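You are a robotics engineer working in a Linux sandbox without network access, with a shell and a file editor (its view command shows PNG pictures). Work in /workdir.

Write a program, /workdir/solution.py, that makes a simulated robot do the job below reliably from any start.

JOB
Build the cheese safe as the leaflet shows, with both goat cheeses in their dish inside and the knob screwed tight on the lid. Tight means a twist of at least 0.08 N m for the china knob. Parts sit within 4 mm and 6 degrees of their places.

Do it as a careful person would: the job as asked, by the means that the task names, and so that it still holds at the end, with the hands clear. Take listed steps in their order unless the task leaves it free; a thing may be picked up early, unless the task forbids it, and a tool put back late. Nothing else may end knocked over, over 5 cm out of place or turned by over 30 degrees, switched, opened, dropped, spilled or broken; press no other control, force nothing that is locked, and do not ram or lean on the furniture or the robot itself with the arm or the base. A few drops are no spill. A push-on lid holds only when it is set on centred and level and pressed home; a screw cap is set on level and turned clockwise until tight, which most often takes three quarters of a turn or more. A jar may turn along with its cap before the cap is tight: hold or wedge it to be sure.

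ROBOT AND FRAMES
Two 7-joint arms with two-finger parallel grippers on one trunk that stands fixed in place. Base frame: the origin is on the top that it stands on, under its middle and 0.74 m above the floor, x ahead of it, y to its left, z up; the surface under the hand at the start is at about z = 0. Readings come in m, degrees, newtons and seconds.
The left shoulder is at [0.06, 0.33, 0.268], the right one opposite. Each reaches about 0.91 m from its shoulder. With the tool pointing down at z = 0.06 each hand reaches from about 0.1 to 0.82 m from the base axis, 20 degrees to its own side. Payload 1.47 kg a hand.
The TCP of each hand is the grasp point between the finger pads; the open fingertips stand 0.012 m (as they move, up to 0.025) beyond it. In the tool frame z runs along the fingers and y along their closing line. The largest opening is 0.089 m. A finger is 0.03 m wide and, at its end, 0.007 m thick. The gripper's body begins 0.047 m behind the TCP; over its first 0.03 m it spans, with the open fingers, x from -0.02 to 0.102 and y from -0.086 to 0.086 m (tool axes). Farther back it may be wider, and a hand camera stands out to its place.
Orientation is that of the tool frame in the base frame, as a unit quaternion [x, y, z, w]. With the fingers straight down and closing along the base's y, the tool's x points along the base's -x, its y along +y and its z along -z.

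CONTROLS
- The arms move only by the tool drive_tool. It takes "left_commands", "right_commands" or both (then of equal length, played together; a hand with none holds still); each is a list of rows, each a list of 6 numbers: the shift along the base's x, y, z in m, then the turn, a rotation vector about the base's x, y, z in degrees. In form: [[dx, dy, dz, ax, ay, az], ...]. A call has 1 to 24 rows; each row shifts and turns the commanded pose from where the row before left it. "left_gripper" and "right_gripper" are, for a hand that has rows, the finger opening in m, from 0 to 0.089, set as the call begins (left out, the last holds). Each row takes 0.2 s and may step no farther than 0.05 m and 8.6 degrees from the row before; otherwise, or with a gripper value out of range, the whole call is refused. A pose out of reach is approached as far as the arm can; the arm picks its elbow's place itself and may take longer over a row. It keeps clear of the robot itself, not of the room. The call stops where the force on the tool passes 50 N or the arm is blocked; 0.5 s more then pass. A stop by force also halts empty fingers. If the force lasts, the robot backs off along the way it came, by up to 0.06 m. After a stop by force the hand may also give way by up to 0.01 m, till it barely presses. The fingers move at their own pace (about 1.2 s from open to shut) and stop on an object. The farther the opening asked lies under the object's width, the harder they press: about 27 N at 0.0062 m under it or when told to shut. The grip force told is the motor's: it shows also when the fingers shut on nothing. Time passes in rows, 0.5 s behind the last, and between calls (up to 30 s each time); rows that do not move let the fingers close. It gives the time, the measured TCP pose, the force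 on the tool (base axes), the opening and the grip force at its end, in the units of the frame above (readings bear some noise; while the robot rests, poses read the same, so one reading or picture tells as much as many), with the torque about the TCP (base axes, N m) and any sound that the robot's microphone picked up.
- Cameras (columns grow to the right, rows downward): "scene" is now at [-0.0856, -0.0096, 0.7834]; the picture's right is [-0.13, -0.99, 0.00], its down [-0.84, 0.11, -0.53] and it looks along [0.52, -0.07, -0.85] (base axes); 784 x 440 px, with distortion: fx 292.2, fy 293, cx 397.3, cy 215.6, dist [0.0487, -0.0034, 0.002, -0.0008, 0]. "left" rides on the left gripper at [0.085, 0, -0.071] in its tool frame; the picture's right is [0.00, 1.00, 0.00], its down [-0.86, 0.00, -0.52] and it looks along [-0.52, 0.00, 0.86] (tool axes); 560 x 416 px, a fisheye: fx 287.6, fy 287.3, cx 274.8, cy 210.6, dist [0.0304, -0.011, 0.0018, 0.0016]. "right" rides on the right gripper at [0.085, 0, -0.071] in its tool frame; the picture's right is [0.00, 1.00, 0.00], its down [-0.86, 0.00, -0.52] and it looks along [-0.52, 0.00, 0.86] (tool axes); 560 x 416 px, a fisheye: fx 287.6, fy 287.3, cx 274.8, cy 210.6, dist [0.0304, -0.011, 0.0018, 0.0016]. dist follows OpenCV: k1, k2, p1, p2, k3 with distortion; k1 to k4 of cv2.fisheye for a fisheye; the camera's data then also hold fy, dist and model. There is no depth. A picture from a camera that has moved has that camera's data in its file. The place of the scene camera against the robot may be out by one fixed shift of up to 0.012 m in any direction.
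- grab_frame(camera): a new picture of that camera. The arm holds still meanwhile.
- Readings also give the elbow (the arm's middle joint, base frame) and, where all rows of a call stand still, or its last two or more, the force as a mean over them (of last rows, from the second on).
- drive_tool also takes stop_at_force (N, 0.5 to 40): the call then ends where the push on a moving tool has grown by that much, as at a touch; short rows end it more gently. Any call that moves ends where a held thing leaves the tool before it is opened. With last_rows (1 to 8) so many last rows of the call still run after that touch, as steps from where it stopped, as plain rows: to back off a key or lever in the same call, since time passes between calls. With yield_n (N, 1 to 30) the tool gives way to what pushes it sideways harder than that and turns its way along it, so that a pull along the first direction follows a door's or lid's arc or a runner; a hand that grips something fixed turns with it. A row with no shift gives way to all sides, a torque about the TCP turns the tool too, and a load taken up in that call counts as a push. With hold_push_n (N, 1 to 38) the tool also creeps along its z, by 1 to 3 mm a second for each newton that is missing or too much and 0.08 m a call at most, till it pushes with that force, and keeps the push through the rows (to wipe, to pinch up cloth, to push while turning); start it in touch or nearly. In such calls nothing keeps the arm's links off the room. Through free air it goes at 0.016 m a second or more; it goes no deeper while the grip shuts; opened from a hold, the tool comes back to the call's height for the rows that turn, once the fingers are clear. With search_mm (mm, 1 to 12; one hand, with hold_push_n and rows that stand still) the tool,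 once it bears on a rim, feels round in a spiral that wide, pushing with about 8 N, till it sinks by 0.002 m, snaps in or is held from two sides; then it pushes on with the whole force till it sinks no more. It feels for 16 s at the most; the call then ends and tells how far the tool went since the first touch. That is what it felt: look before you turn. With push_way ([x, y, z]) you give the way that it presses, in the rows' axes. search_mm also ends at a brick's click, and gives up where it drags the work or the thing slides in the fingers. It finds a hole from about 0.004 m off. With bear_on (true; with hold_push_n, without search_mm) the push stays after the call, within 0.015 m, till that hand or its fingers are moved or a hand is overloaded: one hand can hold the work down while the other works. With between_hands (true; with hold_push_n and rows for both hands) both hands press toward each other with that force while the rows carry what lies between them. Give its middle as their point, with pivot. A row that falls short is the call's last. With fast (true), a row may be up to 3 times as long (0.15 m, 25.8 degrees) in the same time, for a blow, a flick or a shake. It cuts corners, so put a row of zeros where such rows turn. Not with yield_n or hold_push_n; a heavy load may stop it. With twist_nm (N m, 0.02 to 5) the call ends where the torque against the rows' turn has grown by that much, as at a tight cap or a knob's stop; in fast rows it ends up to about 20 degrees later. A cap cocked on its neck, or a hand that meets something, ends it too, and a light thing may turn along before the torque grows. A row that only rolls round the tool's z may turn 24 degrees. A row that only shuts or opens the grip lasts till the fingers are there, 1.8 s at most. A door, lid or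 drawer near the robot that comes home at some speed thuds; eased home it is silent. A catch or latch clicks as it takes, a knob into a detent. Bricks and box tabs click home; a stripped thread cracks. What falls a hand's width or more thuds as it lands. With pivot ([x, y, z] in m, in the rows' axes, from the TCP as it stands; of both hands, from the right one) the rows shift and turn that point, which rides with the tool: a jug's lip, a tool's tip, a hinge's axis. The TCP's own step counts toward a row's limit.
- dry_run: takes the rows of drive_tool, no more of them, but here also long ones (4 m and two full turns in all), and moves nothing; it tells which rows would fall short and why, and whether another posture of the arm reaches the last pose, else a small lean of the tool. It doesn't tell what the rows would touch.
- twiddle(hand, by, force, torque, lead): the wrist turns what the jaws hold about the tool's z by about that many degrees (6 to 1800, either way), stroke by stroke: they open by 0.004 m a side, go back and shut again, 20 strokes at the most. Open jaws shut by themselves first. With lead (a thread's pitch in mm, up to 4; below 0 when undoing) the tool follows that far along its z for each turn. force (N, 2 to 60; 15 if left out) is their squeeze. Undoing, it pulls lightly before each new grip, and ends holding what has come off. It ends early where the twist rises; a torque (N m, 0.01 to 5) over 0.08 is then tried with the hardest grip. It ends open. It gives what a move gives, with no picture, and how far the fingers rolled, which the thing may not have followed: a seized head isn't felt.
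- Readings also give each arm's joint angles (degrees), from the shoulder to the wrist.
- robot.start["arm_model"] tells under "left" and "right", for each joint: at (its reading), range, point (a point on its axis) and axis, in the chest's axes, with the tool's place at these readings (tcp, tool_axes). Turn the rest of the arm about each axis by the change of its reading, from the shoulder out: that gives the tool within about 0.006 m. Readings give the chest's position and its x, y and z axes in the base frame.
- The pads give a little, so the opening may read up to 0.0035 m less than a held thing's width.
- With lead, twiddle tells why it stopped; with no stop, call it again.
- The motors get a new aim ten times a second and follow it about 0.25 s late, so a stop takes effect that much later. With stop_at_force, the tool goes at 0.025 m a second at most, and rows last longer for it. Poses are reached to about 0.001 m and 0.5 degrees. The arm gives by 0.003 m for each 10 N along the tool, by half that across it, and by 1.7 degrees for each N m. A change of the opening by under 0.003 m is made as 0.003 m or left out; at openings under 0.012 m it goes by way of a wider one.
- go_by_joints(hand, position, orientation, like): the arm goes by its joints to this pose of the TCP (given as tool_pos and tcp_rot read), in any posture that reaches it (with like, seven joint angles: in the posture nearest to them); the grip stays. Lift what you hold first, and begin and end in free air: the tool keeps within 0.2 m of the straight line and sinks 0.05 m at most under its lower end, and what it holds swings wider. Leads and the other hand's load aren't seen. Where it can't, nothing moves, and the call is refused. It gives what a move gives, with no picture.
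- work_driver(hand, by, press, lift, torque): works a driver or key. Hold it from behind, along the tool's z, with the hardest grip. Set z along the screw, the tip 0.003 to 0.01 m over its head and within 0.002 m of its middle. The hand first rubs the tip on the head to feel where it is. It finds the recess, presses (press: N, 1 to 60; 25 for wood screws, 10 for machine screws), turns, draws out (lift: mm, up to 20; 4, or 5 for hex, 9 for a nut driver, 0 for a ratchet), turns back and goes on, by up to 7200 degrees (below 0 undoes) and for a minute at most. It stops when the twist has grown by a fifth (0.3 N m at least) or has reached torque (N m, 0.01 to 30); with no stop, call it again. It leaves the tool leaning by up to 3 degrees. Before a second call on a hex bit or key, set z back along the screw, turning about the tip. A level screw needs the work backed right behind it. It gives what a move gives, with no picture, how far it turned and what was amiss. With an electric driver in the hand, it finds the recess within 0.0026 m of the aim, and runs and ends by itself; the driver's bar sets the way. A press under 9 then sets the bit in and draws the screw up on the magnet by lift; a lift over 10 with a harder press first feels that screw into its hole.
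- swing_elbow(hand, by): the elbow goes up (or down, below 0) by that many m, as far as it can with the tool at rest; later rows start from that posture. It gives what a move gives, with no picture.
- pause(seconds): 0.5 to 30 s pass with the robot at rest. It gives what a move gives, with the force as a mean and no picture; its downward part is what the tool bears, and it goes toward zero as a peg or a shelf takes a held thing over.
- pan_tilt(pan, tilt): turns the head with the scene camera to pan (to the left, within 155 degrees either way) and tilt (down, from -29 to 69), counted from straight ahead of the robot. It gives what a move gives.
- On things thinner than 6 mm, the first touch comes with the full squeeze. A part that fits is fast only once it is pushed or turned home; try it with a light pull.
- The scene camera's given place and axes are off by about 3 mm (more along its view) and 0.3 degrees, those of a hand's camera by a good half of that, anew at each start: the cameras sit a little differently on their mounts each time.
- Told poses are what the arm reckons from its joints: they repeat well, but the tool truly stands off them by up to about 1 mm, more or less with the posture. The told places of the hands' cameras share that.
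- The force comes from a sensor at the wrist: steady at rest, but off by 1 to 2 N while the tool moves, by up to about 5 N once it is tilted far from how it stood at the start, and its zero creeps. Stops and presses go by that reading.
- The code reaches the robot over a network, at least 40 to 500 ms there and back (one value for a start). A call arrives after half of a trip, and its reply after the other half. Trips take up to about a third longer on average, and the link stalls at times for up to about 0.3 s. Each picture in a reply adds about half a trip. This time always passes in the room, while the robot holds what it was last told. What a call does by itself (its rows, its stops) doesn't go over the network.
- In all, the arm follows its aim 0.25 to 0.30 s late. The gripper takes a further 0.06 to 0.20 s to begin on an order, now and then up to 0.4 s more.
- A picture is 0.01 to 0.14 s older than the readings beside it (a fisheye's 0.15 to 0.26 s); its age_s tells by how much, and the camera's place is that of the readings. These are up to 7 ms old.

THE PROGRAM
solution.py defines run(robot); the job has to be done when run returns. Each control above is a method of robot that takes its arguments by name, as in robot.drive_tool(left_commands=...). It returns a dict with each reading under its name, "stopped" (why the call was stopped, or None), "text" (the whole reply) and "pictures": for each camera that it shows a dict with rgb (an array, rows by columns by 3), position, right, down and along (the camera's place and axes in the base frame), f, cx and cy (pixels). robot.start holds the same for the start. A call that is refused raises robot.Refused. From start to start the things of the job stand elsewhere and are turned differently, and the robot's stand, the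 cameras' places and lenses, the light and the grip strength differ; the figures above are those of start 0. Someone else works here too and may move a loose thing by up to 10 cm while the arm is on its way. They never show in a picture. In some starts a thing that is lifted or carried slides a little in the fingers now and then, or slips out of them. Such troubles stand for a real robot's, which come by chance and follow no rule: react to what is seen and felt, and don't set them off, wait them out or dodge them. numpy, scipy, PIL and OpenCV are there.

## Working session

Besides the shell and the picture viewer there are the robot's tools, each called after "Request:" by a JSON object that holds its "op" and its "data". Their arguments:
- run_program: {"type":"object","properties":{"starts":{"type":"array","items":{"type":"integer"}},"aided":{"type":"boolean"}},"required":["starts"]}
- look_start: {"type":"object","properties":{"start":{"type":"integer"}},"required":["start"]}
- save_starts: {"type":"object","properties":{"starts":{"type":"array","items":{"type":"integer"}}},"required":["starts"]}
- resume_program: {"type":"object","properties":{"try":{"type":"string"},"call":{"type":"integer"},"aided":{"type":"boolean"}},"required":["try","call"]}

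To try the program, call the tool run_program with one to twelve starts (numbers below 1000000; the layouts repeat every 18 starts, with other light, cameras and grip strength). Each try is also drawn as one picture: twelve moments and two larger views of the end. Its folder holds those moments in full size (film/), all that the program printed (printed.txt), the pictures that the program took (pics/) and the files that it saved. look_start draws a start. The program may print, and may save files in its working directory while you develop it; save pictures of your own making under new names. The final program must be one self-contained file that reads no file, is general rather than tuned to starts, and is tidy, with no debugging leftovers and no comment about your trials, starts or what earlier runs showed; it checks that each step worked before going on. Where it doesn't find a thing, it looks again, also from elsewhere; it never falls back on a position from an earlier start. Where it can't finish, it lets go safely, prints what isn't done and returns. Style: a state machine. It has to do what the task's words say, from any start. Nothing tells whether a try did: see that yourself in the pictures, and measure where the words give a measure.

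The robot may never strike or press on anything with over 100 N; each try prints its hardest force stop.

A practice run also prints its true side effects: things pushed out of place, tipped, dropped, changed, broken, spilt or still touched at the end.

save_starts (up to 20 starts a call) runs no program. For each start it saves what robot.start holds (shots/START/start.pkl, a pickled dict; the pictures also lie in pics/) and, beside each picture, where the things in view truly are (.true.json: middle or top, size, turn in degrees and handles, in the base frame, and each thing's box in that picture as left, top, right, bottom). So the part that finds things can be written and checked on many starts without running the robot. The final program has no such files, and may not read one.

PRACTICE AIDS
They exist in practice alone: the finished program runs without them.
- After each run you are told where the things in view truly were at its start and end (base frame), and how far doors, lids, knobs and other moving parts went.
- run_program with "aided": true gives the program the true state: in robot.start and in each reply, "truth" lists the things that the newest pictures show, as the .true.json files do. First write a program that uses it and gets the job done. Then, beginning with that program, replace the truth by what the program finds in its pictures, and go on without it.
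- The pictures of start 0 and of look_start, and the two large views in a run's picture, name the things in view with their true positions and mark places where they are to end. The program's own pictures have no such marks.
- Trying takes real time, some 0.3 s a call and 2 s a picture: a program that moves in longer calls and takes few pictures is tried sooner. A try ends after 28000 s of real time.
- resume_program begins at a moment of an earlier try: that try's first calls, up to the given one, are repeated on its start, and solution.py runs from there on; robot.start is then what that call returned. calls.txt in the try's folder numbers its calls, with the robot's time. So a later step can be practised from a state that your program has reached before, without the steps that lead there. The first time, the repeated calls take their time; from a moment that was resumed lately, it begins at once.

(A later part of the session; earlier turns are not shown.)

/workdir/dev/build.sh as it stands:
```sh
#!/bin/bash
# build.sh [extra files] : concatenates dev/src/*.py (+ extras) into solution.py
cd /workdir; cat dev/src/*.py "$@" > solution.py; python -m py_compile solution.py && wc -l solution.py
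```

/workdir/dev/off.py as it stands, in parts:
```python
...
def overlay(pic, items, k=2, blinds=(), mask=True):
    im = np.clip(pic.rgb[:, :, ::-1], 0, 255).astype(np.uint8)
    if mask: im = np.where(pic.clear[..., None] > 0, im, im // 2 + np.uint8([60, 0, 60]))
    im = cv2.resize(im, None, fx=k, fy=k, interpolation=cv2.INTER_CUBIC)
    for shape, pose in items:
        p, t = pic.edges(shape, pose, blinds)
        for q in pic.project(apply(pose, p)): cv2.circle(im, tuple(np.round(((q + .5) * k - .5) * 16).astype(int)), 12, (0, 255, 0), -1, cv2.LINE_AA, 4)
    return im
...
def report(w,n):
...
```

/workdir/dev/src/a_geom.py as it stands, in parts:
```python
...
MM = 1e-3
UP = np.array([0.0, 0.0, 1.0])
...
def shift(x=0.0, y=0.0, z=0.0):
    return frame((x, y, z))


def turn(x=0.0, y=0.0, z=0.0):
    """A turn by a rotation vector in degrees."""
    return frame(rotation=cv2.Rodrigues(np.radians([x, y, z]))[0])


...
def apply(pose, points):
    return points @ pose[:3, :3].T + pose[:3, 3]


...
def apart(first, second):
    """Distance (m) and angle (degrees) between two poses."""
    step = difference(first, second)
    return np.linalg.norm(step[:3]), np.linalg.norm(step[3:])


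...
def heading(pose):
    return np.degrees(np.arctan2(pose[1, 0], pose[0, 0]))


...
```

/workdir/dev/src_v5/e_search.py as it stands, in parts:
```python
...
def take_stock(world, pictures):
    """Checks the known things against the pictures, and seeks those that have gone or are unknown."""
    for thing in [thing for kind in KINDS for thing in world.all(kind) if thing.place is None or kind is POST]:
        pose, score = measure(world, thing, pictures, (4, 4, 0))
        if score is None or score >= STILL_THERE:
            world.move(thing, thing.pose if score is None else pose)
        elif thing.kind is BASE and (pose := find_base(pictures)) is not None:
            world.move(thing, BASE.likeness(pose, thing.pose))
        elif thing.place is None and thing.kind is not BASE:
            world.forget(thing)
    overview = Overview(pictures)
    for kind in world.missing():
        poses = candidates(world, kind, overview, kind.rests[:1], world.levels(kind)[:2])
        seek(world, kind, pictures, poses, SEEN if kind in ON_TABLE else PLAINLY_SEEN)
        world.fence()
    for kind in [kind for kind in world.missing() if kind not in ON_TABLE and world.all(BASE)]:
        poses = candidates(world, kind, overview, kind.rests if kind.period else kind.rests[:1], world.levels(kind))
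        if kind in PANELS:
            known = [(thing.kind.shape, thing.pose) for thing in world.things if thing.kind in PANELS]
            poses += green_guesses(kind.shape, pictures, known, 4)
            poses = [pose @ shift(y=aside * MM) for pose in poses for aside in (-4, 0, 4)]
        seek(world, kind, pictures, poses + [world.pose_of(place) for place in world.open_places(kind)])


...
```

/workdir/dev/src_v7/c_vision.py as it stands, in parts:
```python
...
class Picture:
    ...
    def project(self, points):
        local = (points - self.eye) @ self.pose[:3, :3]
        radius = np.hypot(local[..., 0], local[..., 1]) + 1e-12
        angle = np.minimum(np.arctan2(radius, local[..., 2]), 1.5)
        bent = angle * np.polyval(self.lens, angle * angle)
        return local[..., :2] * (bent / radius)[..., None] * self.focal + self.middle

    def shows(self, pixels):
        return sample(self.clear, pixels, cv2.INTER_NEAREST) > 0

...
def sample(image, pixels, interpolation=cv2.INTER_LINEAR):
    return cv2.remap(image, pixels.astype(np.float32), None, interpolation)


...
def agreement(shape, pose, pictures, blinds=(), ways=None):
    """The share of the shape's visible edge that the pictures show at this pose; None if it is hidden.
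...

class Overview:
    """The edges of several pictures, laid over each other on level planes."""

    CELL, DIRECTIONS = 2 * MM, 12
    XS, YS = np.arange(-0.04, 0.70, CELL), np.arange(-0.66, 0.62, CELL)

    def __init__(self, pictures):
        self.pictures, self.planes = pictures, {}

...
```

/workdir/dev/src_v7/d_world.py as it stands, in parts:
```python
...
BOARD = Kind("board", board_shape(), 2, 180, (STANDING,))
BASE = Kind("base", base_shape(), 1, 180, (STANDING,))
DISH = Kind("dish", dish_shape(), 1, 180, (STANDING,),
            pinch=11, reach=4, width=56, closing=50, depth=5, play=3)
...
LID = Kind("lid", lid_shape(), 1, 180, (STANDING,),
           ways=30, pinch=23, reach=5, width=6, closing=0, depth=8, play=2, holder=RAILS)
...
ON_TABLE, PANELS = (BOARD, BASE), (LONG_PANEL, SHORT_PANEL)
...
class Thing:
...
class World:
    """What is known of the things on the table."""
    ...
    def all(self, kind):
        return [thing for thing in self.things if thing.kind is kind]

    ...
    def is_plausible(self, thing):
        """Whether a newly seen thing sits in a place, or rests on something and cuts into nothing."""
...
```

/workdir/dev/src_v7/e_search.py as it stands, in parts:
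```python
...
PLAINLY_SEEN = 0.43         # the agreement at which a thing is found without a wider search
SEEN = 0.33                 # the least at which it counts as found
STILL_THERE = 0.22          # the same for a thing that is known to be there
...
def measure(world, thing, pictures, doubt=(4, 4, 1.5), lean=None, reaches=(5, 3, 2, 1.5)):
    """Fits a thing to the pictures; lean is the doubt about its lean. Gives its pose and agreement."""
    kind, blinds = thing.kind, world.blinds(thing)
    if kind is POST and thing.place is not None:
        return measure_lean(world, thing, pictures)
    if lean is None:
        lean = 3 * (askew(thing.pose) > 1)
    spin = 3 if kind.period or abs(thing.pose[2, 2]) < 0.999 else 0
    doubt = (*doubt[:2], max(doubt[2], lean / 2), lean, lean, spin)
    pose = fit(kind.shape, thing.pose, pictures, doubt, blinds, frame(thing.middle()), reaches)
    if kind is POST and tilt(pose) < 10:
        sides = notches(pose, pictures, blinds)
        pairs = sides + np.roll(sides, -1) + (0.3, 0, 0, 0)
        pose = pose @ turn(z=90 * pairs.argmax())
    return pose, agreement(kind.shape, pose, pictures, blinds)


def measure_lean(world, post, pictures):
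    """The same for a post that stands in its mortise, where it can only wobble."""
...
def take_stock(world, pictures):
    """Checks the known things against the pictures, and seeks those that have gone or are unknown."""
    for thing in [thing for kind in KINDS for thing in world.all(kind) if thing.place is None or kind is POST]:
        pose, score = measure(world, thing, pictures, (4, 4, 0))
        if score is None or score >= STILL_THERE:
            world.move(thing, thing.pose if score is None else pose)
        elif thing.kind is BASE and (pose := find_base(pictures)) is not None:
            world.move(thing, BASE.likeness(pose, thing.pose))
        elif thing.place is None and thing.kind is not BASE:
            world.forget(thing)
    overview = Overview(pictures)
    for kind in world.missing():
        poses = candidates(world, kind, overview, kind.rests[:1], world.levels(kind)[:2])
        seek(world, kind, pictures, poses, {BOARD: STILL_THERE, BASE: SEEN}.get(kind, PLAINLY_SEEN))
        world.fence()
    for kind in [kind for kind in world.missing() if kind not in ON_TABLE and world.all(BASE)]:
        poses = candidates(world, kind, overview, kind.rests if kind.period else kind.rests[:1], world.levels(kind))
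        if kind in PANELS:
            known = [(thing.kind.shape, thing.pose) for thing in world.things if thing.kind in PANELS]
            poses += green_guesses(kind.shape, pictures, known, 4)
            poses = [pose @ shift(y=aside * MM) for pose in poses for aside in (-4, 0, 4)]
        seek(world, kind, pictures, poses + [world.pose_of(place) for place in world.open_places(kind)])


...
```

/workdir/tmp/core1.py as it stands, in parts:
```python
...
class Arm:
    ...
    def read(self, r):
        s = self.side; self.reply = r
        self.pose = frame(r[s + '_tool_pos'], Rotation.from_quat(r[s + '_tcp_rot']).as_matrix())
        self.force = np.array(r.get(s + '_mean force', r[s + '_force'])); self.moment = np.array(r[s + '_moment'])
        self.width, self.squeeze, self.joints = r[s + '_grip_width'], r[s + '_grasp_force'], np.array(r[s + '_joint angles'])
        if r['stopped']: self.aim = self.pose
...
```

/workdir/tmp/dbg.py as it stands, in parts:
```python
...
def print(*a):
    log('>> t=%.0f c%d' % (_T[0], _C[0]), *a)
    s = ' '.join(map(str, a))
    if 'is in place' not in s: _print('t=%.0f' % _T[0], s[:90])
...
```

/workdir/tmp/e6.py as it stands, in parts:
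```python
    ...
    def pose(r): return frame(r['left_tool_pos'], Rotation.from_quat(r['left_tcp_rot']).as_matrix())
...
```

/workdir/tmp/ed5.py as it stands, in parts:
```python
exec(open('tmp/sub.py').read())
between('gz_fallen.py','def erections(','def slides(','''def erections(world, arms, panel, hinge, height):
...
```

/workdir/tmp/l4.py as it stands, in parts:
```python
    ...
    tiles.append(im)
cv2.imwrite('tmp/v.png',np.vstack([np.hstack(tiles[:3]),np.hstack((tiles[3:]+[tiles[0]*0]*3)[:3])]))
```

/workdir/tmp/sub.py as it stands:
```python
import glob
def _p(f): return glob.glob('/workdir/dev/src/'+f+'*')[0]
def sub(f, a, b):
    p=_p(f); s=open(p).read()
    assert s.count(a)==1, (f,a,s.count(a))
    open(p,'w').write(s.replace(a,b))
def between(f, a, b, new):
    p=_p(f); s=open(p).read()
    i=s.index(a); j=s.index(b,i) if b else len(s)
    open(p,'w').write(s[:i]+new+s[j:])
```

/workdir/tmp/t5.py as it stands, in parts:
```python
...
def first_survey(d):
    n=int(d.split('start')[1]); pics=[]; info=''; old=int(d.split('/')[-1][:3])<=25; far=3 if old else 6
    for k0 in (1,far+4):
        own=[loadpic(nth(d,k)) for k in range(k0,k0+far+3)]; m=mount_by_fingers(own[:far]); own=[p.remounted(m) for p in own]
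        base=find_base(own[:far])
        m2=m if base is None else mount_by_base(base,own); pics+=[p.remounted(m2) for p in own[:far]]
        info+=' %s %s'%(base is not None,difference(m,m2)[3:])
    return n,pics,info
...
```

Request:
{"op": "run_program", "data": {"starts": [103,104,105,106,108,109,111,113], "aided": true}}

```text
start 103: the program ran to its end; ended at 2064 s after 1127 calls; force stops 0; side effects: none; picture: runs/043_start103/film.png
truly, at the start (base frame, m): cheese safe base middle [0.36, 0.017, 0.013], turned -179.0 degrees; grooved post middle [0.275, 0.34, 0.068], turned -90.0 degrees; grooved post middle [0.275, 0.28, 0.068], turned 0.0 degrees; grooved post middle [0.275, 0.22, 0.068], turned -90.0 degrees; grooved post middle [0.275, 0.16, 0.068], turned 0.0 degrees; long gauze panel middle [0.505, 0.305, 0.057], turned -90.0 degrees; long gauze panel middle [0.405, 0.305, 0.057], turned -90.0 degrees; short gauze panel middle [0.455, 0.175, 0.057], turned -90.0 degrees; short gauze panel middle [0.35, 0.175, 0.057], turned -90.0 degrees; blue stoneware dish middle [0.292, -0.263, 0.018], turned 102.0 degrees; goat cheese middle [0.348, -0.399, 0.027], turned -169.0 degrees; goat cheese middle [0.218, -0.423, 0.022], turned -7.0 degrees; cheese safe lid middle [0.468, -0.31, 0.036], turned -90.0 degrees; china knob middle [0.194, -0.166, 0.016], turned 95.0 degrees; panel board middle [0.39, 0.25, 0.015], turned -90.0 degrees; lid board middle [0.39, -0.31, 0.011], turned -90.0 degrees
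truly, at the end (base frame, m): cheese safe base middle [0.36, 0.016, 0.013], turned -179.0 degrees; grooved post middle [0.434, 0.072, 0.064], turned -179.0 degrees; grooved post middle [0.436, -0.038, 0.064], turned 91.0 degrees; grooved post middle [0.284, 0.07, 0.064], turned -89.0 degrees; grooved post middle [0.286, -0.04, 0.064], turned 1.0 degrees; long gauze panel middle [0.36, -0.039, 0.073], turned 0.0 degrees; long gauze panel middle [0.36, 0.071, 0.073], turned 0.0 degrees; short gauze panel middle [0.285, 0.016, 0.073], turned -90.0 degrees; short gauze panel middle [0.435, 0.017, 0.073], turned -89.0 degrees; blue stoneware dish middle [0.361, 0.017, 0.029], turned 1.0 degrees; goat cheese middle [0.334, 0.019, 0.047], turned 36.0 degrees; goat cheese middle [0.389, 0.019, 0.047], turned 26.0 degrees; cheese safe lid middle [0.36, 0.016, 0.128], turned 0.0 degrees; china knob middle [0.36, 0.016, 0.146], turned 95.0 degrees
t=266 APPROACH: the cheese is not where it was
t=426 DROP cheese 6 of 24 [ 388. -266.  106.]
t=428 CARRY: practice drop
t=1168 DROP short panel 2 of 12 [347. 159. 183.]
t=1170 CARRY: practice drop
t=1399 APPROACH: the hand touched something on its way to the short panel
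t=1648 DROP lid 1 of 21 [ 470. -310.  142.]
t=1650 CARRY: practice drop
t=2064 The cheese safe is built.

start 104: the program ran to its end; ended at 307 s after 155 calls; force stops 0; side effects: none; picture: runs/043_start104/film.png
truly, at the start (base frame, m): cheese safe base middle [0.286, 0.014, 0.013], turned -25.0 degrees; grooved post middle [0.225, 0.39, 0.068], turned -90.0 degrees; grooved post middle [0.225, 0.33, 0.068], turned 0.0 degrees; grooved post middle [0.225, 0.27, 0.068], turned -90.0 degrees; grooved post middle [0.225, 0.21, 0.068], turned 0.0 degrees; long gauze panel middle [0.455, 0.355, 0.057], turned -90.0 degrees; long gauze panel middle [0.355, 0.355, 0.057], turned -90.0 degrees; short gauze panel middle [0.405, 0.225, 0.057], turned -90.0 degrees; short gauze panel middle [0.3, 0.225, 0.057], turned -90.0 degrees; blue stoneware dish middle [0.281, -0.199, 0.018], turned -90.0 degrees; goat cheese middle [0.301, -0.37, 0.027], turned 28.0 degrees; goat cheese middle [0.191, -0.341, 0.027], turned -79.0 degrees; cheese safe lid middle [0.417, -0.26, 0.036], turned -90.0 degrees; china knob middle [0.101, -0.113, 0.016], turned 49.0 degrees; lid board middle [0.339, -0.26, 0.011], turned -90.0 degrees; panel board middle [0.34, 0.3, 0.015], turned -90.0 degrees
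truly, at the end (base frame, m): cheese safe base middle [0.286, 0.014, 0.013], turned -25.0 degrees; grooved post middle [0.225, 0.33, 0.068], turned 0.0 degrees; grooved post middle [0.225, 0.27, 0.068], turned -90.0 degrees; grooved post middle [0.225, 0.21, 0.068], turned 0.0 degrees; long gauze panel middle [0.455, 0.355, 0.057], turned -90.0 degrees; long gauze panel middle [0.355, 0.355, 0.057], turned -90.0 degrees; short gauze panel middle [0.405, 0.225, 0.057], turned -90.0 degrees; short gauze panel middle [0.3, 0.225, 0.057], turned -90.0 degrees; blue stoneware dish middle [0.281, -0.199, 0.018], turned -90.0 degrees; goat cheese middle [0.301, -0.37, 0.027], turned 28.0 degrees; goat cheese middle [0.191, -0.341, 0.027], turned -79.0 degrees; cheese safe lid middle [0.417, -0.26, 0.036], turned -90.0 degrees; china knob middle [0.101, -0.113, 0.016], turned 49.0 degrees
t=149 SURVEY: the lid is not in sight
t=260 SURVEY: the lid is not in sight
t=307 Not done: dish not in place, cheese not in place, cheese not in place, post not in place,

start 105: the program ran to its end; ended at 2141 s after 1210 calls; force stops 0; side effects: none; picture: runs/043_start105/film.png
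truly, at the start (base frame, m): cheese safe base middle [0.348, -0.034, 0.013], turned -175.0 degrees; grooved post middle [0.222, 0.337, 0.068], turned -87.0 degrees; grooved post middle [0.225, 0.277, 0.068], turned 3.0 degrees; grooved post middle [0.229, 0.217, 0.068], turned -87.0 degrees; grooved post middle [0.232, 0.157, 0.068], turned 3.0 degrees; long gauze panel middle [0.453, 0.316, 0.057], turned -87.0 degrees; long gauze panel middle [0.353, 0.31, 0.057], turned -87.0 degrees; short gauze panel middle [0.411, 0.183, 0.057], turned -87.0 degrees; short gauze panel middle [0.306, 0.177, 0.057], turned -87.0 degrees; blue stoneware dish middle [0.273, -0.25, 0.018], turned -84.0 degrees; goat cheese middle [0.304, -0.406, 0.027], turned -164.0 degrees; goat cheese middle [0.225, -0.412, 0.027], turned -84.0 degrees; cheese safe lid middle [0.415, -0.298, 0.036], turned -84.0 degrees; china knob middle [0.095, -0.247, 0.016], turned 25.0 degrees; panel board middle [0.342, 0.254, 0.015], turned -87.0 degrees; lid board middle [0.337, -0.305, 0.011], turned -84.0 degrees
truly, at the end (base frame, m): cheese safe base middle [0.364, -0.039, 0.013], turned -169.0 degrees; grooved post middle [0.279, 0.0, 0.064], turned -78.0 degrees; grooved post middle [0.301, -0.108, 0.064], turned 11.0 degrees; short gauze panel middle [0.29, -0.053, 0.073], turned -78.0 degrees; blue stoneware dish middle [0.364, -0.04, 0.029], turned -169.0 degrees; cheese safe lid middle [0.367, -0.037, 0.128], turned 12.0 degrees; china knob middle [0.241, -0.03, 0.016], turned -63.0 degrees
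t=233 GRASP: stopped in row 8 (right hand): the held thing left the tool; the commanded pose is 
t=388 DROP dish 12 of 15 [346. -88.  88.]
t=390 CARRY: practice drop
t=1042 DROP long panel 1 of 19 [353. 311. 168.]
t=1045 CARRY: practice drop
t=1189 GRASP: stopped in row 6 (left hand): the held thing left the tool; the commanded pose is n
t=1854 The knob is set down.
t=1886 DROP knob 5 of 16 [211. -90.  98.]
t=1888 CARRY: practice drop
t=1980 CHOOSE: neither hand can get at the next part
t=2100 CHOOSE: neither hand can get at the next part
t=2140 Not done: knob not in place, knob not screwed tight

start 106: the program ran to its end; ended at 2443 s after 1283 calls; force stops 0; side effects: none; picture: runs/043_start106/film.png
truly, at the start (base frame, m): cheese safe base middle [0.318, -0.066, 0.013], turned -91.0 degrees; grooved post middle [0.228, 0.291, 0.068], turned -89.0 degrees; grooved post middle [0.23, 0.231, 0.068], turned 1.0 degrees; grooved post middle [0.231, 0.171, 0.068], turned -89.0 degrees; grooved post middle [0.232, 0.111, 0.068], turned 1.0 degrees; long gauze panel middle [0.459, 0.261, 0.057], turned -89.0 degrees; long gauze panel middle [0.359, 0.259, 0.057], turned -89.0 degrees; short gauze panel middle [0.412, 0.13, 0.057], turned -89.0 degrees; short gauze panel middle [0.307, 0.128, 0.057], turned -89.0 degrees; blue stoneware dish middle [0.294, -0.292, 0.018], turned -90.0 degrees; goat cheese middle [0.297, -0.406, 0.027], turned -90.0 degrees; goat cheese middle [0.2, -0.467, 0.027], turned 85.0 degrees; cheese safe lid middle [0.43, -0.355, 0.036], turned -90.0 degrees; china knob middle [0.121, -0.218, 0.016], turned -101.0 degrees; panel board middle [0.345, 0.204, 0.015], turned -89.0 degrees; lid board middle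 [0.352, -0.354, 0.011], turned -90.0 degrees
truly, at the end (base frame, m): cheese safe base middle [0.318, -0.066, 0.013], turned -91.0 degrees; grooved post middle [0.263, 0.01, 0.064], turned -91.0 degrees; grooved post middle [0.26, -0.141, 0.064], turned -1.0 degrees; long gauze panel middle [0.262, -0.065, 0.073], turned -91.0 degrees; short gauze panel middle [0.315, -0.142, 0.073], turned 178.0 degrees; blue stoneware dish middle [0.317, -0.066, 0.029], turned -91.0 degrees; cheese safe lid middle [0.317, -0.066, 0.128], turned -93.0 degrees; china knob middle [0.317, -0.066, 0.146], turned -133.0 degrees
t=350 APPROACH: the right hand did not get where it was sent
t=480 APPROACH: the right hand did not get where it was sent
t=624 DROP cheese 13 of 34 [ 352. -385.   90.]
t=626 CARRY: practice drop
t=1473 DROP short panel 5 of 17 [400.  56. 189.]
t=1475 CARRY: practice drop
t=1664 The short panel is set down.
t=1812 DROP lid 0 of 17 [ 428. -353.  139.]
t=1815 CARRY: practice drop
t=2023 APPROACH: the right hand did not get where it was sent
t=2211 The knob is set down.
t=2443 The cheese safe is built.

start 108: the program ran to its end; ended at 3420 s after 1427 calls; force stops 0; side effects: none; picture: runs/043_start108/film.png
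truly, at the start (base frame, m): cheese safe base middle [0.351, -0.125, 0.013], turned -97.0 degrees; grooved post middle [0.275, 0.24, 0.068], turned -90.0 degrees; grooved post middle [0.275, 0.18, 0.068], turned 0.0 degrees; grooved post middle [0.275, 0.12, 0.068], turned -90.0 degrees; grooved post middle [0.275, 0.06, 0.068], turned 0.0 degrees; long gauze panel middle [0.505, 0.205, 0.057], turned -90.0 degrees; long gauze panel middle [0.405, 0.205, 0.057], turned -90.0 degrees; short gauze panel middle [0.455, 0.075, 0.057], turned -90.0 degrees; short gauze panel middle [0.35, 0.075, 0.057], turned -90.0 degrees; blue stoneware dish middle [0.317, -0.327, 0.018], turned -75.0 degrees; goat cheese middle [0.328, -0.451, 0.027], turned -88.0 degrees; goat cheese middle [0.268, -0.519, 0.027], turned -15.0 degrees; cheese safe lid middle [0.459, -0.394, 0.036], turned -88.0 degrees; china knob middle [0.227, -0.325, 0.026], turned 65.0 degrees; lid board middle [0.381, -0.397, 0.011], turned -88.0 degrees; panel board middle [0.39, 0.15, 0.015], turned -90.0 degrees
truly, at the end (base frame, m): cheese safe base middle [0.366, -0.128, 0.013], turned -93.0 degrees; grooved post middle [0.314, -0.051, 0.064], turned -93.0 degrees; grooved post middle [0.306, -0.201, 0.064], turned -3.0 degrees; long gauze panel middle [0.31, -0.125, 0.073], turned -93.0 degrees; blue stoneware dish middle [0.365, -0.128, 0.029], turned 87.0 degrees; cheese safe lid middle [0.362, -0.131, 0.128], turned -93.0 degrees; china knob middle [0.362, -0.131, 0.146], turned -137.0 degrees; lid board middle [0.381, -0.397, 0.011], turned -88.0 degrees; panel board middle [0.39, 0.15, 0.015], turned -90.0 degrees; small red t-shirt middle [0.661, -0.121, 0.032], its own corners (two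 of the hem, then the upper outer ends) [[0.576, -0.136, 0.002], [0.653, -0.117, 0.001], [0.709, -0.219, 0.001], [0.604, -0.047, 0.001]], the middle of its top edge [0.751, -0.149, 0.002], 21% lying open
t=311 DROP cheese 0 of 23 [ 265. -517.   98.]
t=314 CARRY: practice drop
t=1316 DROP short panel 1 of 17 [454.  74. 169.]
t=1318 CARRY: practice drop
t=1673 The knob is set down.
t=1704 DROP knob 4 of 15 [ 212. -153.   98.]
t=1706 CARRY: practice drop
t=1933 The knob is set down.
t=2032 The knob is set down.
t=2410 RELEASE: the knob is not screwed home
t=2904 RELEASE: the knob is not screwed home
t=3055 APPROACH: the knob is not where it was
t=3419 TIME CAP

start 109: the program ran to its end; ended at 1178 s after 832 calls; force stops 0; side effects: none; picture: runs/043_start109/film.png
truly, at the start (base frame, m): cheese safe base middle [0.359, -0.045, 0.013], turned -8.0 degrees; grooved post middle [0.225, 0.335, 0.068], turned -88.0 degrees; grooved post middle [0.227, 0.275, 0.068], turned 2.0 degrees; grooved post middle [0.229, 0.215, 0.068], turned -88.0 degrees; grooved post middle [0.231, 0.155, 0.068], turned 2.0 degrees; long gauze panel middle [0.456, 0.308, 0.057], turned -88.0 degrees; long gauze panel middle [0.356, 0.305, 0.057], turned -88.0 degrees; short gauze panel middle [0.41, 0.177, 0.057], turned -88.0 degrees; short gauze panel middle [0.305, 0.173, 0.057], turned -88.0 degrees; blue stoneware dish middle [0.239, -0.226, 0.018], turned -23.0 degrees; goat cheese middle [0.256, -0.382, 0.027], turned -73.0 degrees; goat cheese middle [0.164, -0.382, 0.021], turned -14.0 degrees; cheese safe lid middle [0.418, -0.31, 0.036], turned -90.0 degrees; china knob middle [0.074, -0.163, 0.016], turned 126.0 degrees; panel board middle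 [0.343, 0.249, 0.015], turned -88.0 degrees; lid board middle [0.34, -0.31, 0.011], turned -90.0 degrees
truly, at the end (base frame, m): cheese safe base middle [0.359, -0.045, 0.013], turned -8.0 degrees; grooved post middle [0.426, -0.109, 0.064], turned 82.0 degrees; grooved post middle [0.277, -0.089, 0.064], turned -8.0 degrees; grooved post middle [0.441, 0.0, 0.064], turned 172.0 degrees; grooved post middle [0.292, 0.02, 0.064], turned -98.0 degrees; long gauze panel middle [0.352, -0.099, 0.073], turned -8.0 degrees; long gauze panel middle [0.367, 0.01, 0.073], turned -8.0 degrees; short gauze panel middle [0.53, 0.099, 0.012], turned -29.0 degrees; short gauze panel middle [0.286, -0.035, 0.073], turned -98.0 degrees; blue stoneware dish middle [0.358, -0.045, 0.029], turned -8.0 degrees; goat cheese middle [0.33, -0.041, 0.047], turned -20.0 degrees; goat cheese middle [0.386, -0.048, 0.047], turned -163.0 degrees; cheese safe lid middle [0.418, -0.31, 0.036], turned -90.0 degrees; china knob middle [0.074, -0.163, 0.016], turned 126.0 degrees
t=587 DROP post 9 of 29 [324. 216. 160.]
t=588 CARRY: practice drop
t=982 DROP short panel 8 of 15 [439.  68. 211.]
t=984 CARRY: practice drop
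t=1054 CHOOSE: neither hand can get at the next part
t=1153 CHOOSE: neither hand can get at the next part
t=1178 Not done: short panel not in place, lid not in place, knob not in place, knob not screwed

start 111: the program ran to its end; ended at 1323 s after 832 calls; force stops 0; side effects: none; picture: runs/043_start111/film.png
truly, at the start (base frame, m): cheese safe base middle [0.379, 0.034, 0.013], turned 35.0 degrees; grooved post middle [0.275, 0.44, 0.068], turned -90.0 degrees; grooved post middle [0.275, 0.38, 0.068], turned 0.0 degrees; grooved post middle [0.275, 0.32, 0.068], turned -90.0 degrees; grooved post middle [0.275, 0.26, 0.068], turned 0.0 degrees; long gauze panel middle [0.505, 0.405, 0.057], turned -90.0 degrees; long gauze panel middle [0.405, 0.405, 0.057], turned -90.0 degrees; short gauze panel middle [0.455, 0.275, 0.057], turned -90.0 degrees; short gauze panel middle [0.35, 0.275, 0.057], turned -90.0 degrees; blue stoneware dish middle [0.321, -0.147, 0.018], turned -14.0 degrees; goat cheese middle [0.302, -0.242, 0.027], turned 63.0 degrees; goat cheese middle [0.171, -0.267, 0.017], turned 36.0 degrees; cheese safe lid middle [0.47, -0.245, 0.036], turned -92.0 degrees; china knob middle [0.171, -0.083, 0.016], turned -132.0 degrees; panel board middle [0.39, 0.35, 0.015], turned -90.0 degrees; lid board middle [0.392, -0.242, 0.011], turned -92.0 degrees
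truly, at the end (base frame, m): cheese safe base middle [0.379, 0.034, 0.013], turned 35.0 degrees; grooved post middle [0.472, 0.033, 0.064], turned 125.0 degrees; grooved post middle [0.408, 0.122, 0.064], turned -145.0 degrees; grooved post middle [0.286, 0.035, 0.064], turned 36.0 degrees; grooved post middle [0.35, -0.055, 0.064], turned 35.0 degrees; long gauze panel middle [0.411, -0.01, 0.073], turned -144.0 degrees; long gauze panel middle [0.348, 0.08, 0.073], turned -145.0 degrees; short gauze panel middle [0.514, 0.275, 0.02], turned 120.0 degrees; short gauze panel middle [0.319, -0.01, 0.073], turned -55.0 degrees; blue stoneware dish middle [0.378, 0.033, 0.029], turned 35.0 degrees; goat cheese middle [0.354, 0.016, 0.047], turned 69.0 degrees; goat cheese middle [0.4, 0.048, 0.047], turned 43.0 degrees; cheese safe lid middle [0.47, -0.245, 0.036], turned -92.0 degrees; china knob middle [0.171, -0.083, 0.016], turned -132.0 degrees
t=605 CARRY: stopped in row 8 (left hand): the held thing left the tool; the commanded pose is n
t=786 The post is set down.
t=1111 DROP short panel 1 of 13 [455. 276. 172.]
t=1113 CARRY: practice drop
t=1191 CHOOSE: neither hand can get at the next part
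t=1296 CHOOSE: neither hand can get at the next part
t=1323 Not done: short panel not in place, lid not in place, knob not in place, knob not screwed

start 113: the program ran to its end; ended at 1615 s after 1026 calls; force stops 0; side effects: none; picture: runs/043_start113/film.png
truly, at the start (base frame, m): cheese safe base middle [0.363, 0.03, 0.013], turned -89.0 degrees; grooved post middle [0.273, 0.397, 0.068], turned -90.0 degrees; grooved post middle [0.274, 0.337, 0.068], turned 0.0 degrees; grooved post middle [0.274, 0.277, 0.068], turned -90.0 degrees; grooved post middle [0.274, 0.217, 0.068], turned 0.0 degrees; long gauze panel middle [0.503, 0.363, 0.057], turned -90.0 degrees; long gauze panel middle [0.403, 0.362, 0.057], turned -90.0 degrees; short gauze panel middle [0.454, 0.232, 0.057], turned -90.0 degrees; short gauze panel middle [0.349, 0.232, 0.057], turned -90.0 degrees; blue stoneware dish middle [0.325, -0.154, 0.018], turned 101.0 degrees; goat cheese middle [0.38, -0.402, 0.023], turned 63.0 degrees; goat cheese middle [0.281, -0.327, 0.027], turned -12.0 degrees; cheese safe lid middle [0.468, -0.26, 0.036], turned -90.0 degrees; china knob middle [0.15, -0.265, 0.016], turned 177.0 degrees; lid board middle [0.39, -0.26, 0.011], turned -90.0 degrees; panel board middle [0.389, 0.307, 0.015], turned -90.0 degrees
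truly, at the end (base frame, m): cheese safe base middle [0.363, 0.03, 0.013], turned -89.0 degrees; grooved post middle [0.307, 0.104, 0.064], turned -89.0 degrees; grooved post middle [0.309, -0.047, 0.064], turned 2.0 degrees; long gauze panel middle [0.308, 0.03, 0.073], turned 90.0 degrees; blue stoneware dish middle [0.363, 0.03, 0.029], turned 91.0 degrees; cheese safe lid middle [0.363, 0.03, 0.128], turned -89.0 degrees; china knob middle [0.363, 0.03, 0.146], turned -121.0 degrees
t=202 DROP dish 11 of 12 [363.  13.  86.]
t=203 CARRY: practice drop
t=835 DROP short panel 0 of 15 [347. 235. 159.]
t=837 CARRY: practice drop
t=1115 DROP lid 4 of 19 [ 466. -210.  151.]
t=1116 CARRY: practice drop
t=1315 The knob is set down.
t=1360 The knob is set down.
t=1615 The cheese safe is built.
```

```bash
cd /workdir
cat runs/043_start104/log.txt | cut -c1-250; cat tmp/t5.py; cat tmp/sc.py; ls runs/043_start104/pics | head -50 | tr '\n' ' '
```

```text
PLAN [('short panel', (0,)), ('knob', (0,)), ('cheese', (0,))]
CAL right True [-3.1  0.7  0.5 -0.2 -0.  -0.1] [-0.16, -0.02, -0.07]
CAL left True [-1.  -0.7 -2.6  0.1  0.  -0.1] [0.05, 0.03, -0.06]
>> t=149 c92 SURVEY: the lid is not in sight
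>> t=260 c148 SURVEY: the lid is not in sight
>> t=307 c155 Not done: dish not in place, cheese not in place, cheese not in place, post not in place, post not in place, post not in place, post not in place, long panel not in place, long panel not in place, short panel not in place, short panel n
exec(open('dev/off.py').read()); sys.path.insert(0,'tmp'); from nth import nth
def first_survey(d):
    n=int(d.split('start')[1]); pics=[]; info=''; old=int(d.split('/')[-1][:3])<=25; far=3 if old else 6
    for k0 in (1,far+4):
        own=[loadpic(nth(d,k)) for k in range(k0,k0+far+3)]; m=mount_by_fingers(own[:far]); own=[p.remounted(m) for p in own]
        base=find_base(own[:far])
        m2=m if base is None else mount_by_base(base,own); pics+=[p.remounted(m2) for p in own[:far]]
        info+=' %s %s'%(base is not None,difference(m,m2)[3:])
    return n,pics,info
_settle=settle
def settle(w,t,p): t.score=_settle(w,t,p); return t.score
if __name__=='__main__':
  part=int(sys.argv[1]); ds=sorted(sum((glob.glob('runs/%s_*'%r) for r in sys.argv[2].split(',')),[]))
  for d in ds[part::2]:
    t=time.time(); n,pics,info=first_survey(d); w=World(); take_stock(w,pics); first=report(w,n)
    again=min((measure(w,th,pics,(4,4,0))[1] or 1,th.kind.name[:5]) for th in w.things)
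    false=[]
    if len(sys.argv)>3:
      ov=Overview(pics)
      for k in KINDS[2:]:
        w2=w.without(None); k.count+=1; seek(w2,k,pics,candidates(w2,k,ov,k.rests if k.period else k.rests[:1],w.levels(k)),0.01); k.count-=1
        false.append(int(100*w2.things[-1].score) if len(w2.things)>len(w.things) else 0)
    print(n,first,'| again %.2f %s'%again,'false',false,'%.0fs'%(time.time()-t),info,flush=True)
# scenes of later surveys: scene(run, look) -> (world before that survey, pictures, truth)
exec(open('dev/off.py').read()); sys.path.insert(0,'tmp'); from nth import nth
import re
K={k.name:k for k in KINDS}
def survey_looks(d): return sorted(int(re.findall(r'world(\d+)',f)[0]) for f in glob.glob(d+'/world*.pkl'))
def pics_of(d,ns):
    S=pickle.load(open(d+'/states.pkl','rb')); return [loadpic(nth(d,k),S[k][2],S[k][1]) for k in ns]
def scene(d,n):
    S=pickle.load(open(d+'/states.pkl','rb')); W=pickle.load(open(d+'/world%d.pkl'%n,'rb'))
    w=World(); w.things=[Thing(K[a],p,pl) for a,p,pl in S[n][3]]
    if len(W)>2:
        w.leaflet,w.far_side=W[2:4]
        for t in w.all(BOARD): t.holders=min(((apart(t.pose,p)[0],h) for (a,p,_),h in zip(W[1],W[4]) if a=='board'),key=lambda e:e[0])[1]
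    else: w.fence()
    T={}
    if os.path.exists(d+'/truth.pkl'):
        for k,v in pickle.load(open(d+'/truth.pkl','rb')).items():
            if n-12<k<=n:
                for t in v:
                    if 'centre' in t and t['name'] in NAMES: T[(t['name'],tuple(t['centre']))]=t
    return w,pics_of(d,range(n-11,n+1)),list(T.values())
def err(th,T):
    ts=[t for t in T if NAMES[t['name']] is th.kind]
    if not ts: return '?'
    t=min(ts,key=lambda t:np.linalg.norm(th.middle()-t['centre']))
    return 'e%.1f t%d/%d'%(np.linalg.norm(th.middle()-t['centre'])*1000,min(tilt(th.pose),180-tilt(th.pose)) if th.kind.flip is not None else tilt(th.pose),min(t['tilt'],180-t['tilt']) if th.kind.flip is not None else t['tilt'])
000_left.json 000_left.png 000_right.json 000_right.png 000_scene.json 000_scene.png 002_right.json 002_right.png 004_left.json 004_left.png 018_right.json 018_right.png 023_right.json 023_right.png 028_right.json 028_right.png 033_right.json 033_right.png 037_right.json 037_right.png 042_right.json 042_right.png 047_right.json 047_right.png 052_right.json 052_right.png 058_right.json 058_right.png 073_left.json 073_left.png 078_left.json 078_left.png 083_left.json 083_left.png 087_left.json 087_left.png 092_left.json 092_left.png 097_left.json 097_left.png 102_left.json 102_left.png 106_left.json 106_left.png 113_left.json 113_left.png 119_left.json 119_left.png 124_left.json 124_left.png 
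```

```bash
cd /workdir && cat > tmp/l6.py <<'E'
import sys; sys.argv=['x']
exec(open('tmp/t5.py').read().split("if __name__")[0])
d='runs/043_start104'; n,pics,info=first_survey(d); print(info)
_seek=seek
def seek(world,kind,pictures,poses,least=SEEN):
    if kind in (LID,BOARD):
        print(kind.name,len(poses))
        for p in poses:
            q,s=measure(world,Thing(kind,p),pictures); print('  ',(p[:3,3]*1000).round(),round(heading(p)),'->',(q[:3,3]*1000).round(),round(heading(q)),s and round(s,2),world.is_plausible(Thing(kind,q)))
    _seek(world,kind,pictures,poses,least)
w=World(); take_stock(w,pics); print(report(w,n))
print([(t.kind.name,(t.pose[:3,3]*1000).round(),round(heading(t.pose))) for t in w.things if t.kind in ON_TABLE])
L=shift(.417,-.26,.022)@turn(z=-90)
print(measure(w,Thing(LID,L),pics))
ims=[overlay(p,[(LID.shape,L)],k=1) for p in pics[:6]]
cv2.imwrite('tmp/v.png',np.vstack([np.hstack(ims[:3]),np.hstack(ims[3:])]))
E
python tmp/l6.py
```

```text
 True [-0.16 -0.05 -0.07] True [ 0.05  0.05 -0.06]
board 12
   [338. 300.   0.] 1 -> [341. 300.  -0.] 0 0.6 True
   [ 340. -260.    0.] 0 -> [ 339. -260.   -0.] 0 0.38 True
   [ 368. -260.    0.] 0 -> [ 369. -260.   -0.] 0 0.39 True
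   [354. 302.   0.] 1 -> [351. 300.  -0.] 0 0.28 True
   [ 322. -260.    0.] 179 -> [ 323. -260.   -0.] -180 0.24 True
   [282. 302.   0.] 179 -> [277. 300.  -1.] 180 0.29 True
   [ 370. -522.    0.] 0 -> [ 371. -520.   -1.] 0 0.41 True
   [306. 298.   0.] 0 -> [303. 300.  -1.] 0 0.27 True
   [ 372. -464.    0.] 0 -> [ 371. -466.   -4.] 0 0.26 True
   [ 284. -260.    0.] 0 -> [ 281. -261.   -0.] 0 0.22 True
   [ 462. -260.    0.] 1 -> [ 463. -260.   -1.] 0 0.29 True
   [322. 302.   0.] 179 -> [325. 300.  -0.] -180 0.25 True
lid 9
   [286.  10.  22.] 155 -> [286.  11.  18.] 155 0.21 False
   [ 420. -260.   10.] 91 -> [ 418. -260.   22.] 90 0.45 False
   [ 444. -260.   10.] 89 -> [ 437. -260.   22.] 90 0.35 False
   [ 266. -226.   10.] 91 -> [ 269. -227.   17.] 91 0.16 False
   [396. 240.  10.] 0 -> [397. 240.   3.] 0 0.25 False
   [ 420. -292.   10.] 89 -> [ 419. -293.   -3.] 90 0.25 True
   [ 266. -292.   10.] 89 -> [ 269. -289.   10.] 91 0.17 True
   [ 418. -276.   10.] 91 -> [ 419. -272.   14.] 91 0.19 True
   [274. 350.  10.] 0 -> [272. 353.   3.] 0 0.19 False
lid 16
   [ 388. -258.   22.] 91 -> [ 385. -260.   23.] 91 0.29 True
   [286.  10.  22.] 155 -> [286.  11.  18.] 155 0.21 False
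   [ 420. -260.   10.] 91 -> [ 418. -260.   22.] 90 0.45 False
   [ 444. -260.   10.] 89 -> [ 437. -260.   22.] 90 0.35 False
   [ 420. -292.   10.] 89 -> [ 419. -293.   -3.] 90 0.25 True
   [ 418. -276.   10.] 91 -> [ 419. -272.   14.] 91 0.19 True
   [ 418. -262.    0.] 89 -> [ 418. -260.   22.] 90 0.44 False
   [396. 244.   0.] 0 -> [400. 244.  -5.] 0 0.36 False
   [ 448. -266.    0.] 89 -> [ 447. -266.    3.] 90 0.19 True
   [ 418. -292.    0.] 89 -> [ 419. -294.   -4.] 90 0.25 True
   [270. 352.   0.] 0 -> [267. 356.  -7.] 0 0.25 False
   [ 448. -292.    0.] 89 -> [ 450. -295.   -5.] 90 0.34 False
   [ 430. -314.    0.] 178 -> [ 430. -316.   -6.] -180 0.33 False
   [ 388. -258.   26.] 91 -> [ 386. -260.   23.] 91 0.27 True
   [286.  10.  26.] 155 -> [286.  11.  19.] 155 0.22 False
   [286.  14. 114.] 155 -> [284.  16. 113.] 155 0.11 True
board: 59 40 base: 47 lid: MISSING dish: MISSING long : 51 51 short: 46 45(t177/0) post: 67 61 59 57 chees: 58 52(e144)(t44/0) knob: 62
[('board', array([341., 300.,   0.]), 0), ('board', array([ 371., -520.,    0.]), 1), ('base', array([286.,  14.,   0.]), 155)]
(array([[ 0.01,  1.  ,  0.  ,  0.42],
       [-1.  ,  0.01,  0.  , -0.26],
       [ 0.  , -0.  ,  1.  ,  0.02],
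       [ 0.  ,  0.  ,  0.  ,  1.  ]]), np.float64(0.4479229543276224))
```

View /workdir/tmp/v.png

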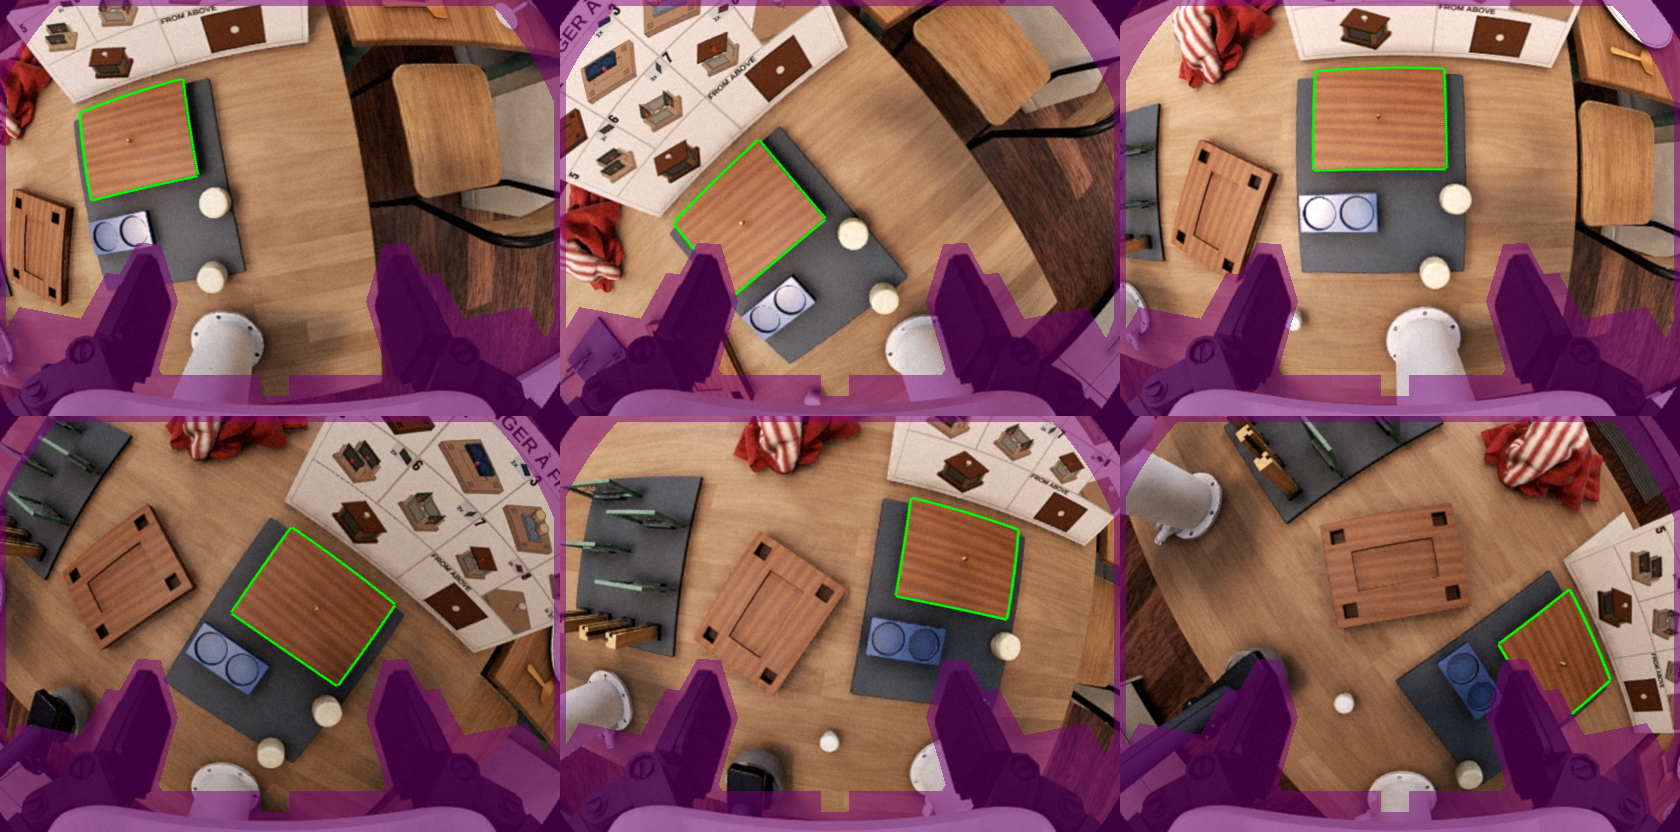

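```bash
cd /workdir && python - <<'E'
exec(open('tmp/sub.py').read())
sub('c_','''class Overview:''','''def greyness(board, pose, pictures):
    """The share of a board's rim that looks greyer than the wooden table beside it."""
    outward = board.tangents[:, (1, 0, 2)] * (1, -1, 0)
    points = apply(pose, np.array([board.points - 6 * MM * outward, board.points + 10 * MM * (outward - UP)]))
    contrasts = [0]
    for picture in pictures:
        pixels = picture.project(points)
        rim, table = sample(picture.logarithm, pixels) @ (1, 0, -1)
        contrasts += list((table - rim)[picture.shows(pixels).all(0)])
    return np.clip(np.divide(contrasts, 0.2), 0, 1).mean()


class Overview:''')
sub('e_','''    return pose, agreement(kind.shape, pose, pictures, blinds)


def measure_lean''','''    score = agreement(kind.shape, pose, pictures, blinds)
    return pose, (score + greyness(kind.shape, pose, pictures)) / 2 if score and kind is BOARD else score


def measure_lean''')
sub('e_','''{BOARD: STILL_THERE, BASE: SEEN}.get(kind, PLAINLY_SEEN))''','''SEEN if kind in ON_TABLE else PLAINLY_SEEN)''')
E
dev/build.sh; cat > tmp/t6.py <<'E'
# margins of the first survey: true score and best false score of each kind
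import sys
exec(open('tmp/t5.py').read().split("if __name__")[0])
part=int(sys.argv[1]); ds=sorted(sum((glob.glob('runs/%s_*'%r) for r in sys.argv[2].split(',')),[]))
_seek=seek; LOG={}
def seek(world,kind,pictures,poses,least=SEEN):
    if kind in (BOARD,BASE,LID,DISH) and len(pictures)>6:
        LOG.setdefault(kind,[]).extend((s,q) for q,s in (measure(world,Thing(kind,p),pictures) for p in poses) if s and world.is_plausible(Thing(kind,q)))
    _seek(world,kind,pictures,poses,least)
for d in ds[part::2]:
    t=time.time(); LOG.clear(); n,pics,info=first_survey(d); w=World(); take_stock(w,pics); false=''
    for k,L in LOG.items():
        false+=' %s %d'%(k.name[:3],100*max([s for s,q in L if all(apart(q,th.pose)[0]>.008 for th in w.all(k))]+[0]))
    print(n,report(w,n),'| false',false,'%.0fs'%(time.time()-t),flush=True)
E
export OMP_NUM_THREADS=1; (timeout 570 python tmp/t6.py 0 043,041,038,026 > tmp/o0.txt 2>&1 & timeout 570 python tmp/t6.py 1 043,041,038,026 > tmp/o1.txt 2>&1; wait); cat tmp/o0.txt tmp/o1.txt
```

```text
2035 solution.py
61 board: 74 62 base: 62 lid: 69 dish: 69(t1/0) long : 60 55 short: 60 51 post: 61 60 55 50 chees: 87 87 knob: 82 | false  boa 53 bas 26 lid 34 dis 27 97s
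63 board: 70 57 base: 58 lid: 72 dish: 59 long : 50 50 short: 51 46 post: 59(y-3) 58 56(y-3) 46 chees: 83 82 knob: 79 | false  boa 42 bas 23 lid 31 dis 28 93s
65 board: 75 61 base: 72 lid: 75 dish: 62 long : 60 60 short: 58 54 post: 64 64 64 62 chees: 82 78 knob: 71 | false  boa 48 bas 30 lid 31 dis 24 90s
67 board: 71 67 base: 58 lid: 63 dish: 64 long : 53 50 short: 50 48 post: 60 58 56 55 chees: 81(t21/20) 81 knob: 75 | false  boa 48 bas 26 lid 37 dis 25 89s
69 board: 74 64 base: 51 lid: 56 dish: 63 long : 55 49 short: 45 43 post: 56 51 51(y4) 49 chees: 86 85 knob: 76 | false  boa 56 bas 20 lid 25 dis 30 118s
62 board: 73 69 base: 62 lid: 75 dish: 64 long : 55 53 short: 53 50 post: 64 63 62 61 chees: 88(e2)(t25/26) 81 knob: 79 | false  boa 49 bas 27 lid 35 dis 34 95s
64 board: 76 69 base: 58 lid: 72 dish: 58 long : 56 51 short: 48 47 post: 63 61 58 57 chees: 70 68 knob: 62(t180/180) | false  boa 50 bas 28 lid 48 dis 33 96s
66 board: 75 64 base: 55 lid: 53 dish: 63 long : 53 52 short: 47 41(t1/0) post: 55 54 51(y4) 48 chees: 82(t27/30) 78(t77/102) knob: 65 | false  boa 54 bas 26 lid 35 dis 25 114s
68 board: 74 56 base: 52 lid: 52 dish: 58 long : 56 49 short: 45 43 post: 59 51 51 46 chees: 76 76 knob: 70 | false  boa 53 bas 22 lid 26 dis 28 88s
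70 board: 75 63 base: 48 lid: 68 dish: 66 long : 56 55 short: 49 47 post: 58 55 54 51 chees: 84 82 knob: 78 | false  boa 47 bas 21 lid 38 dis 34 96s
```

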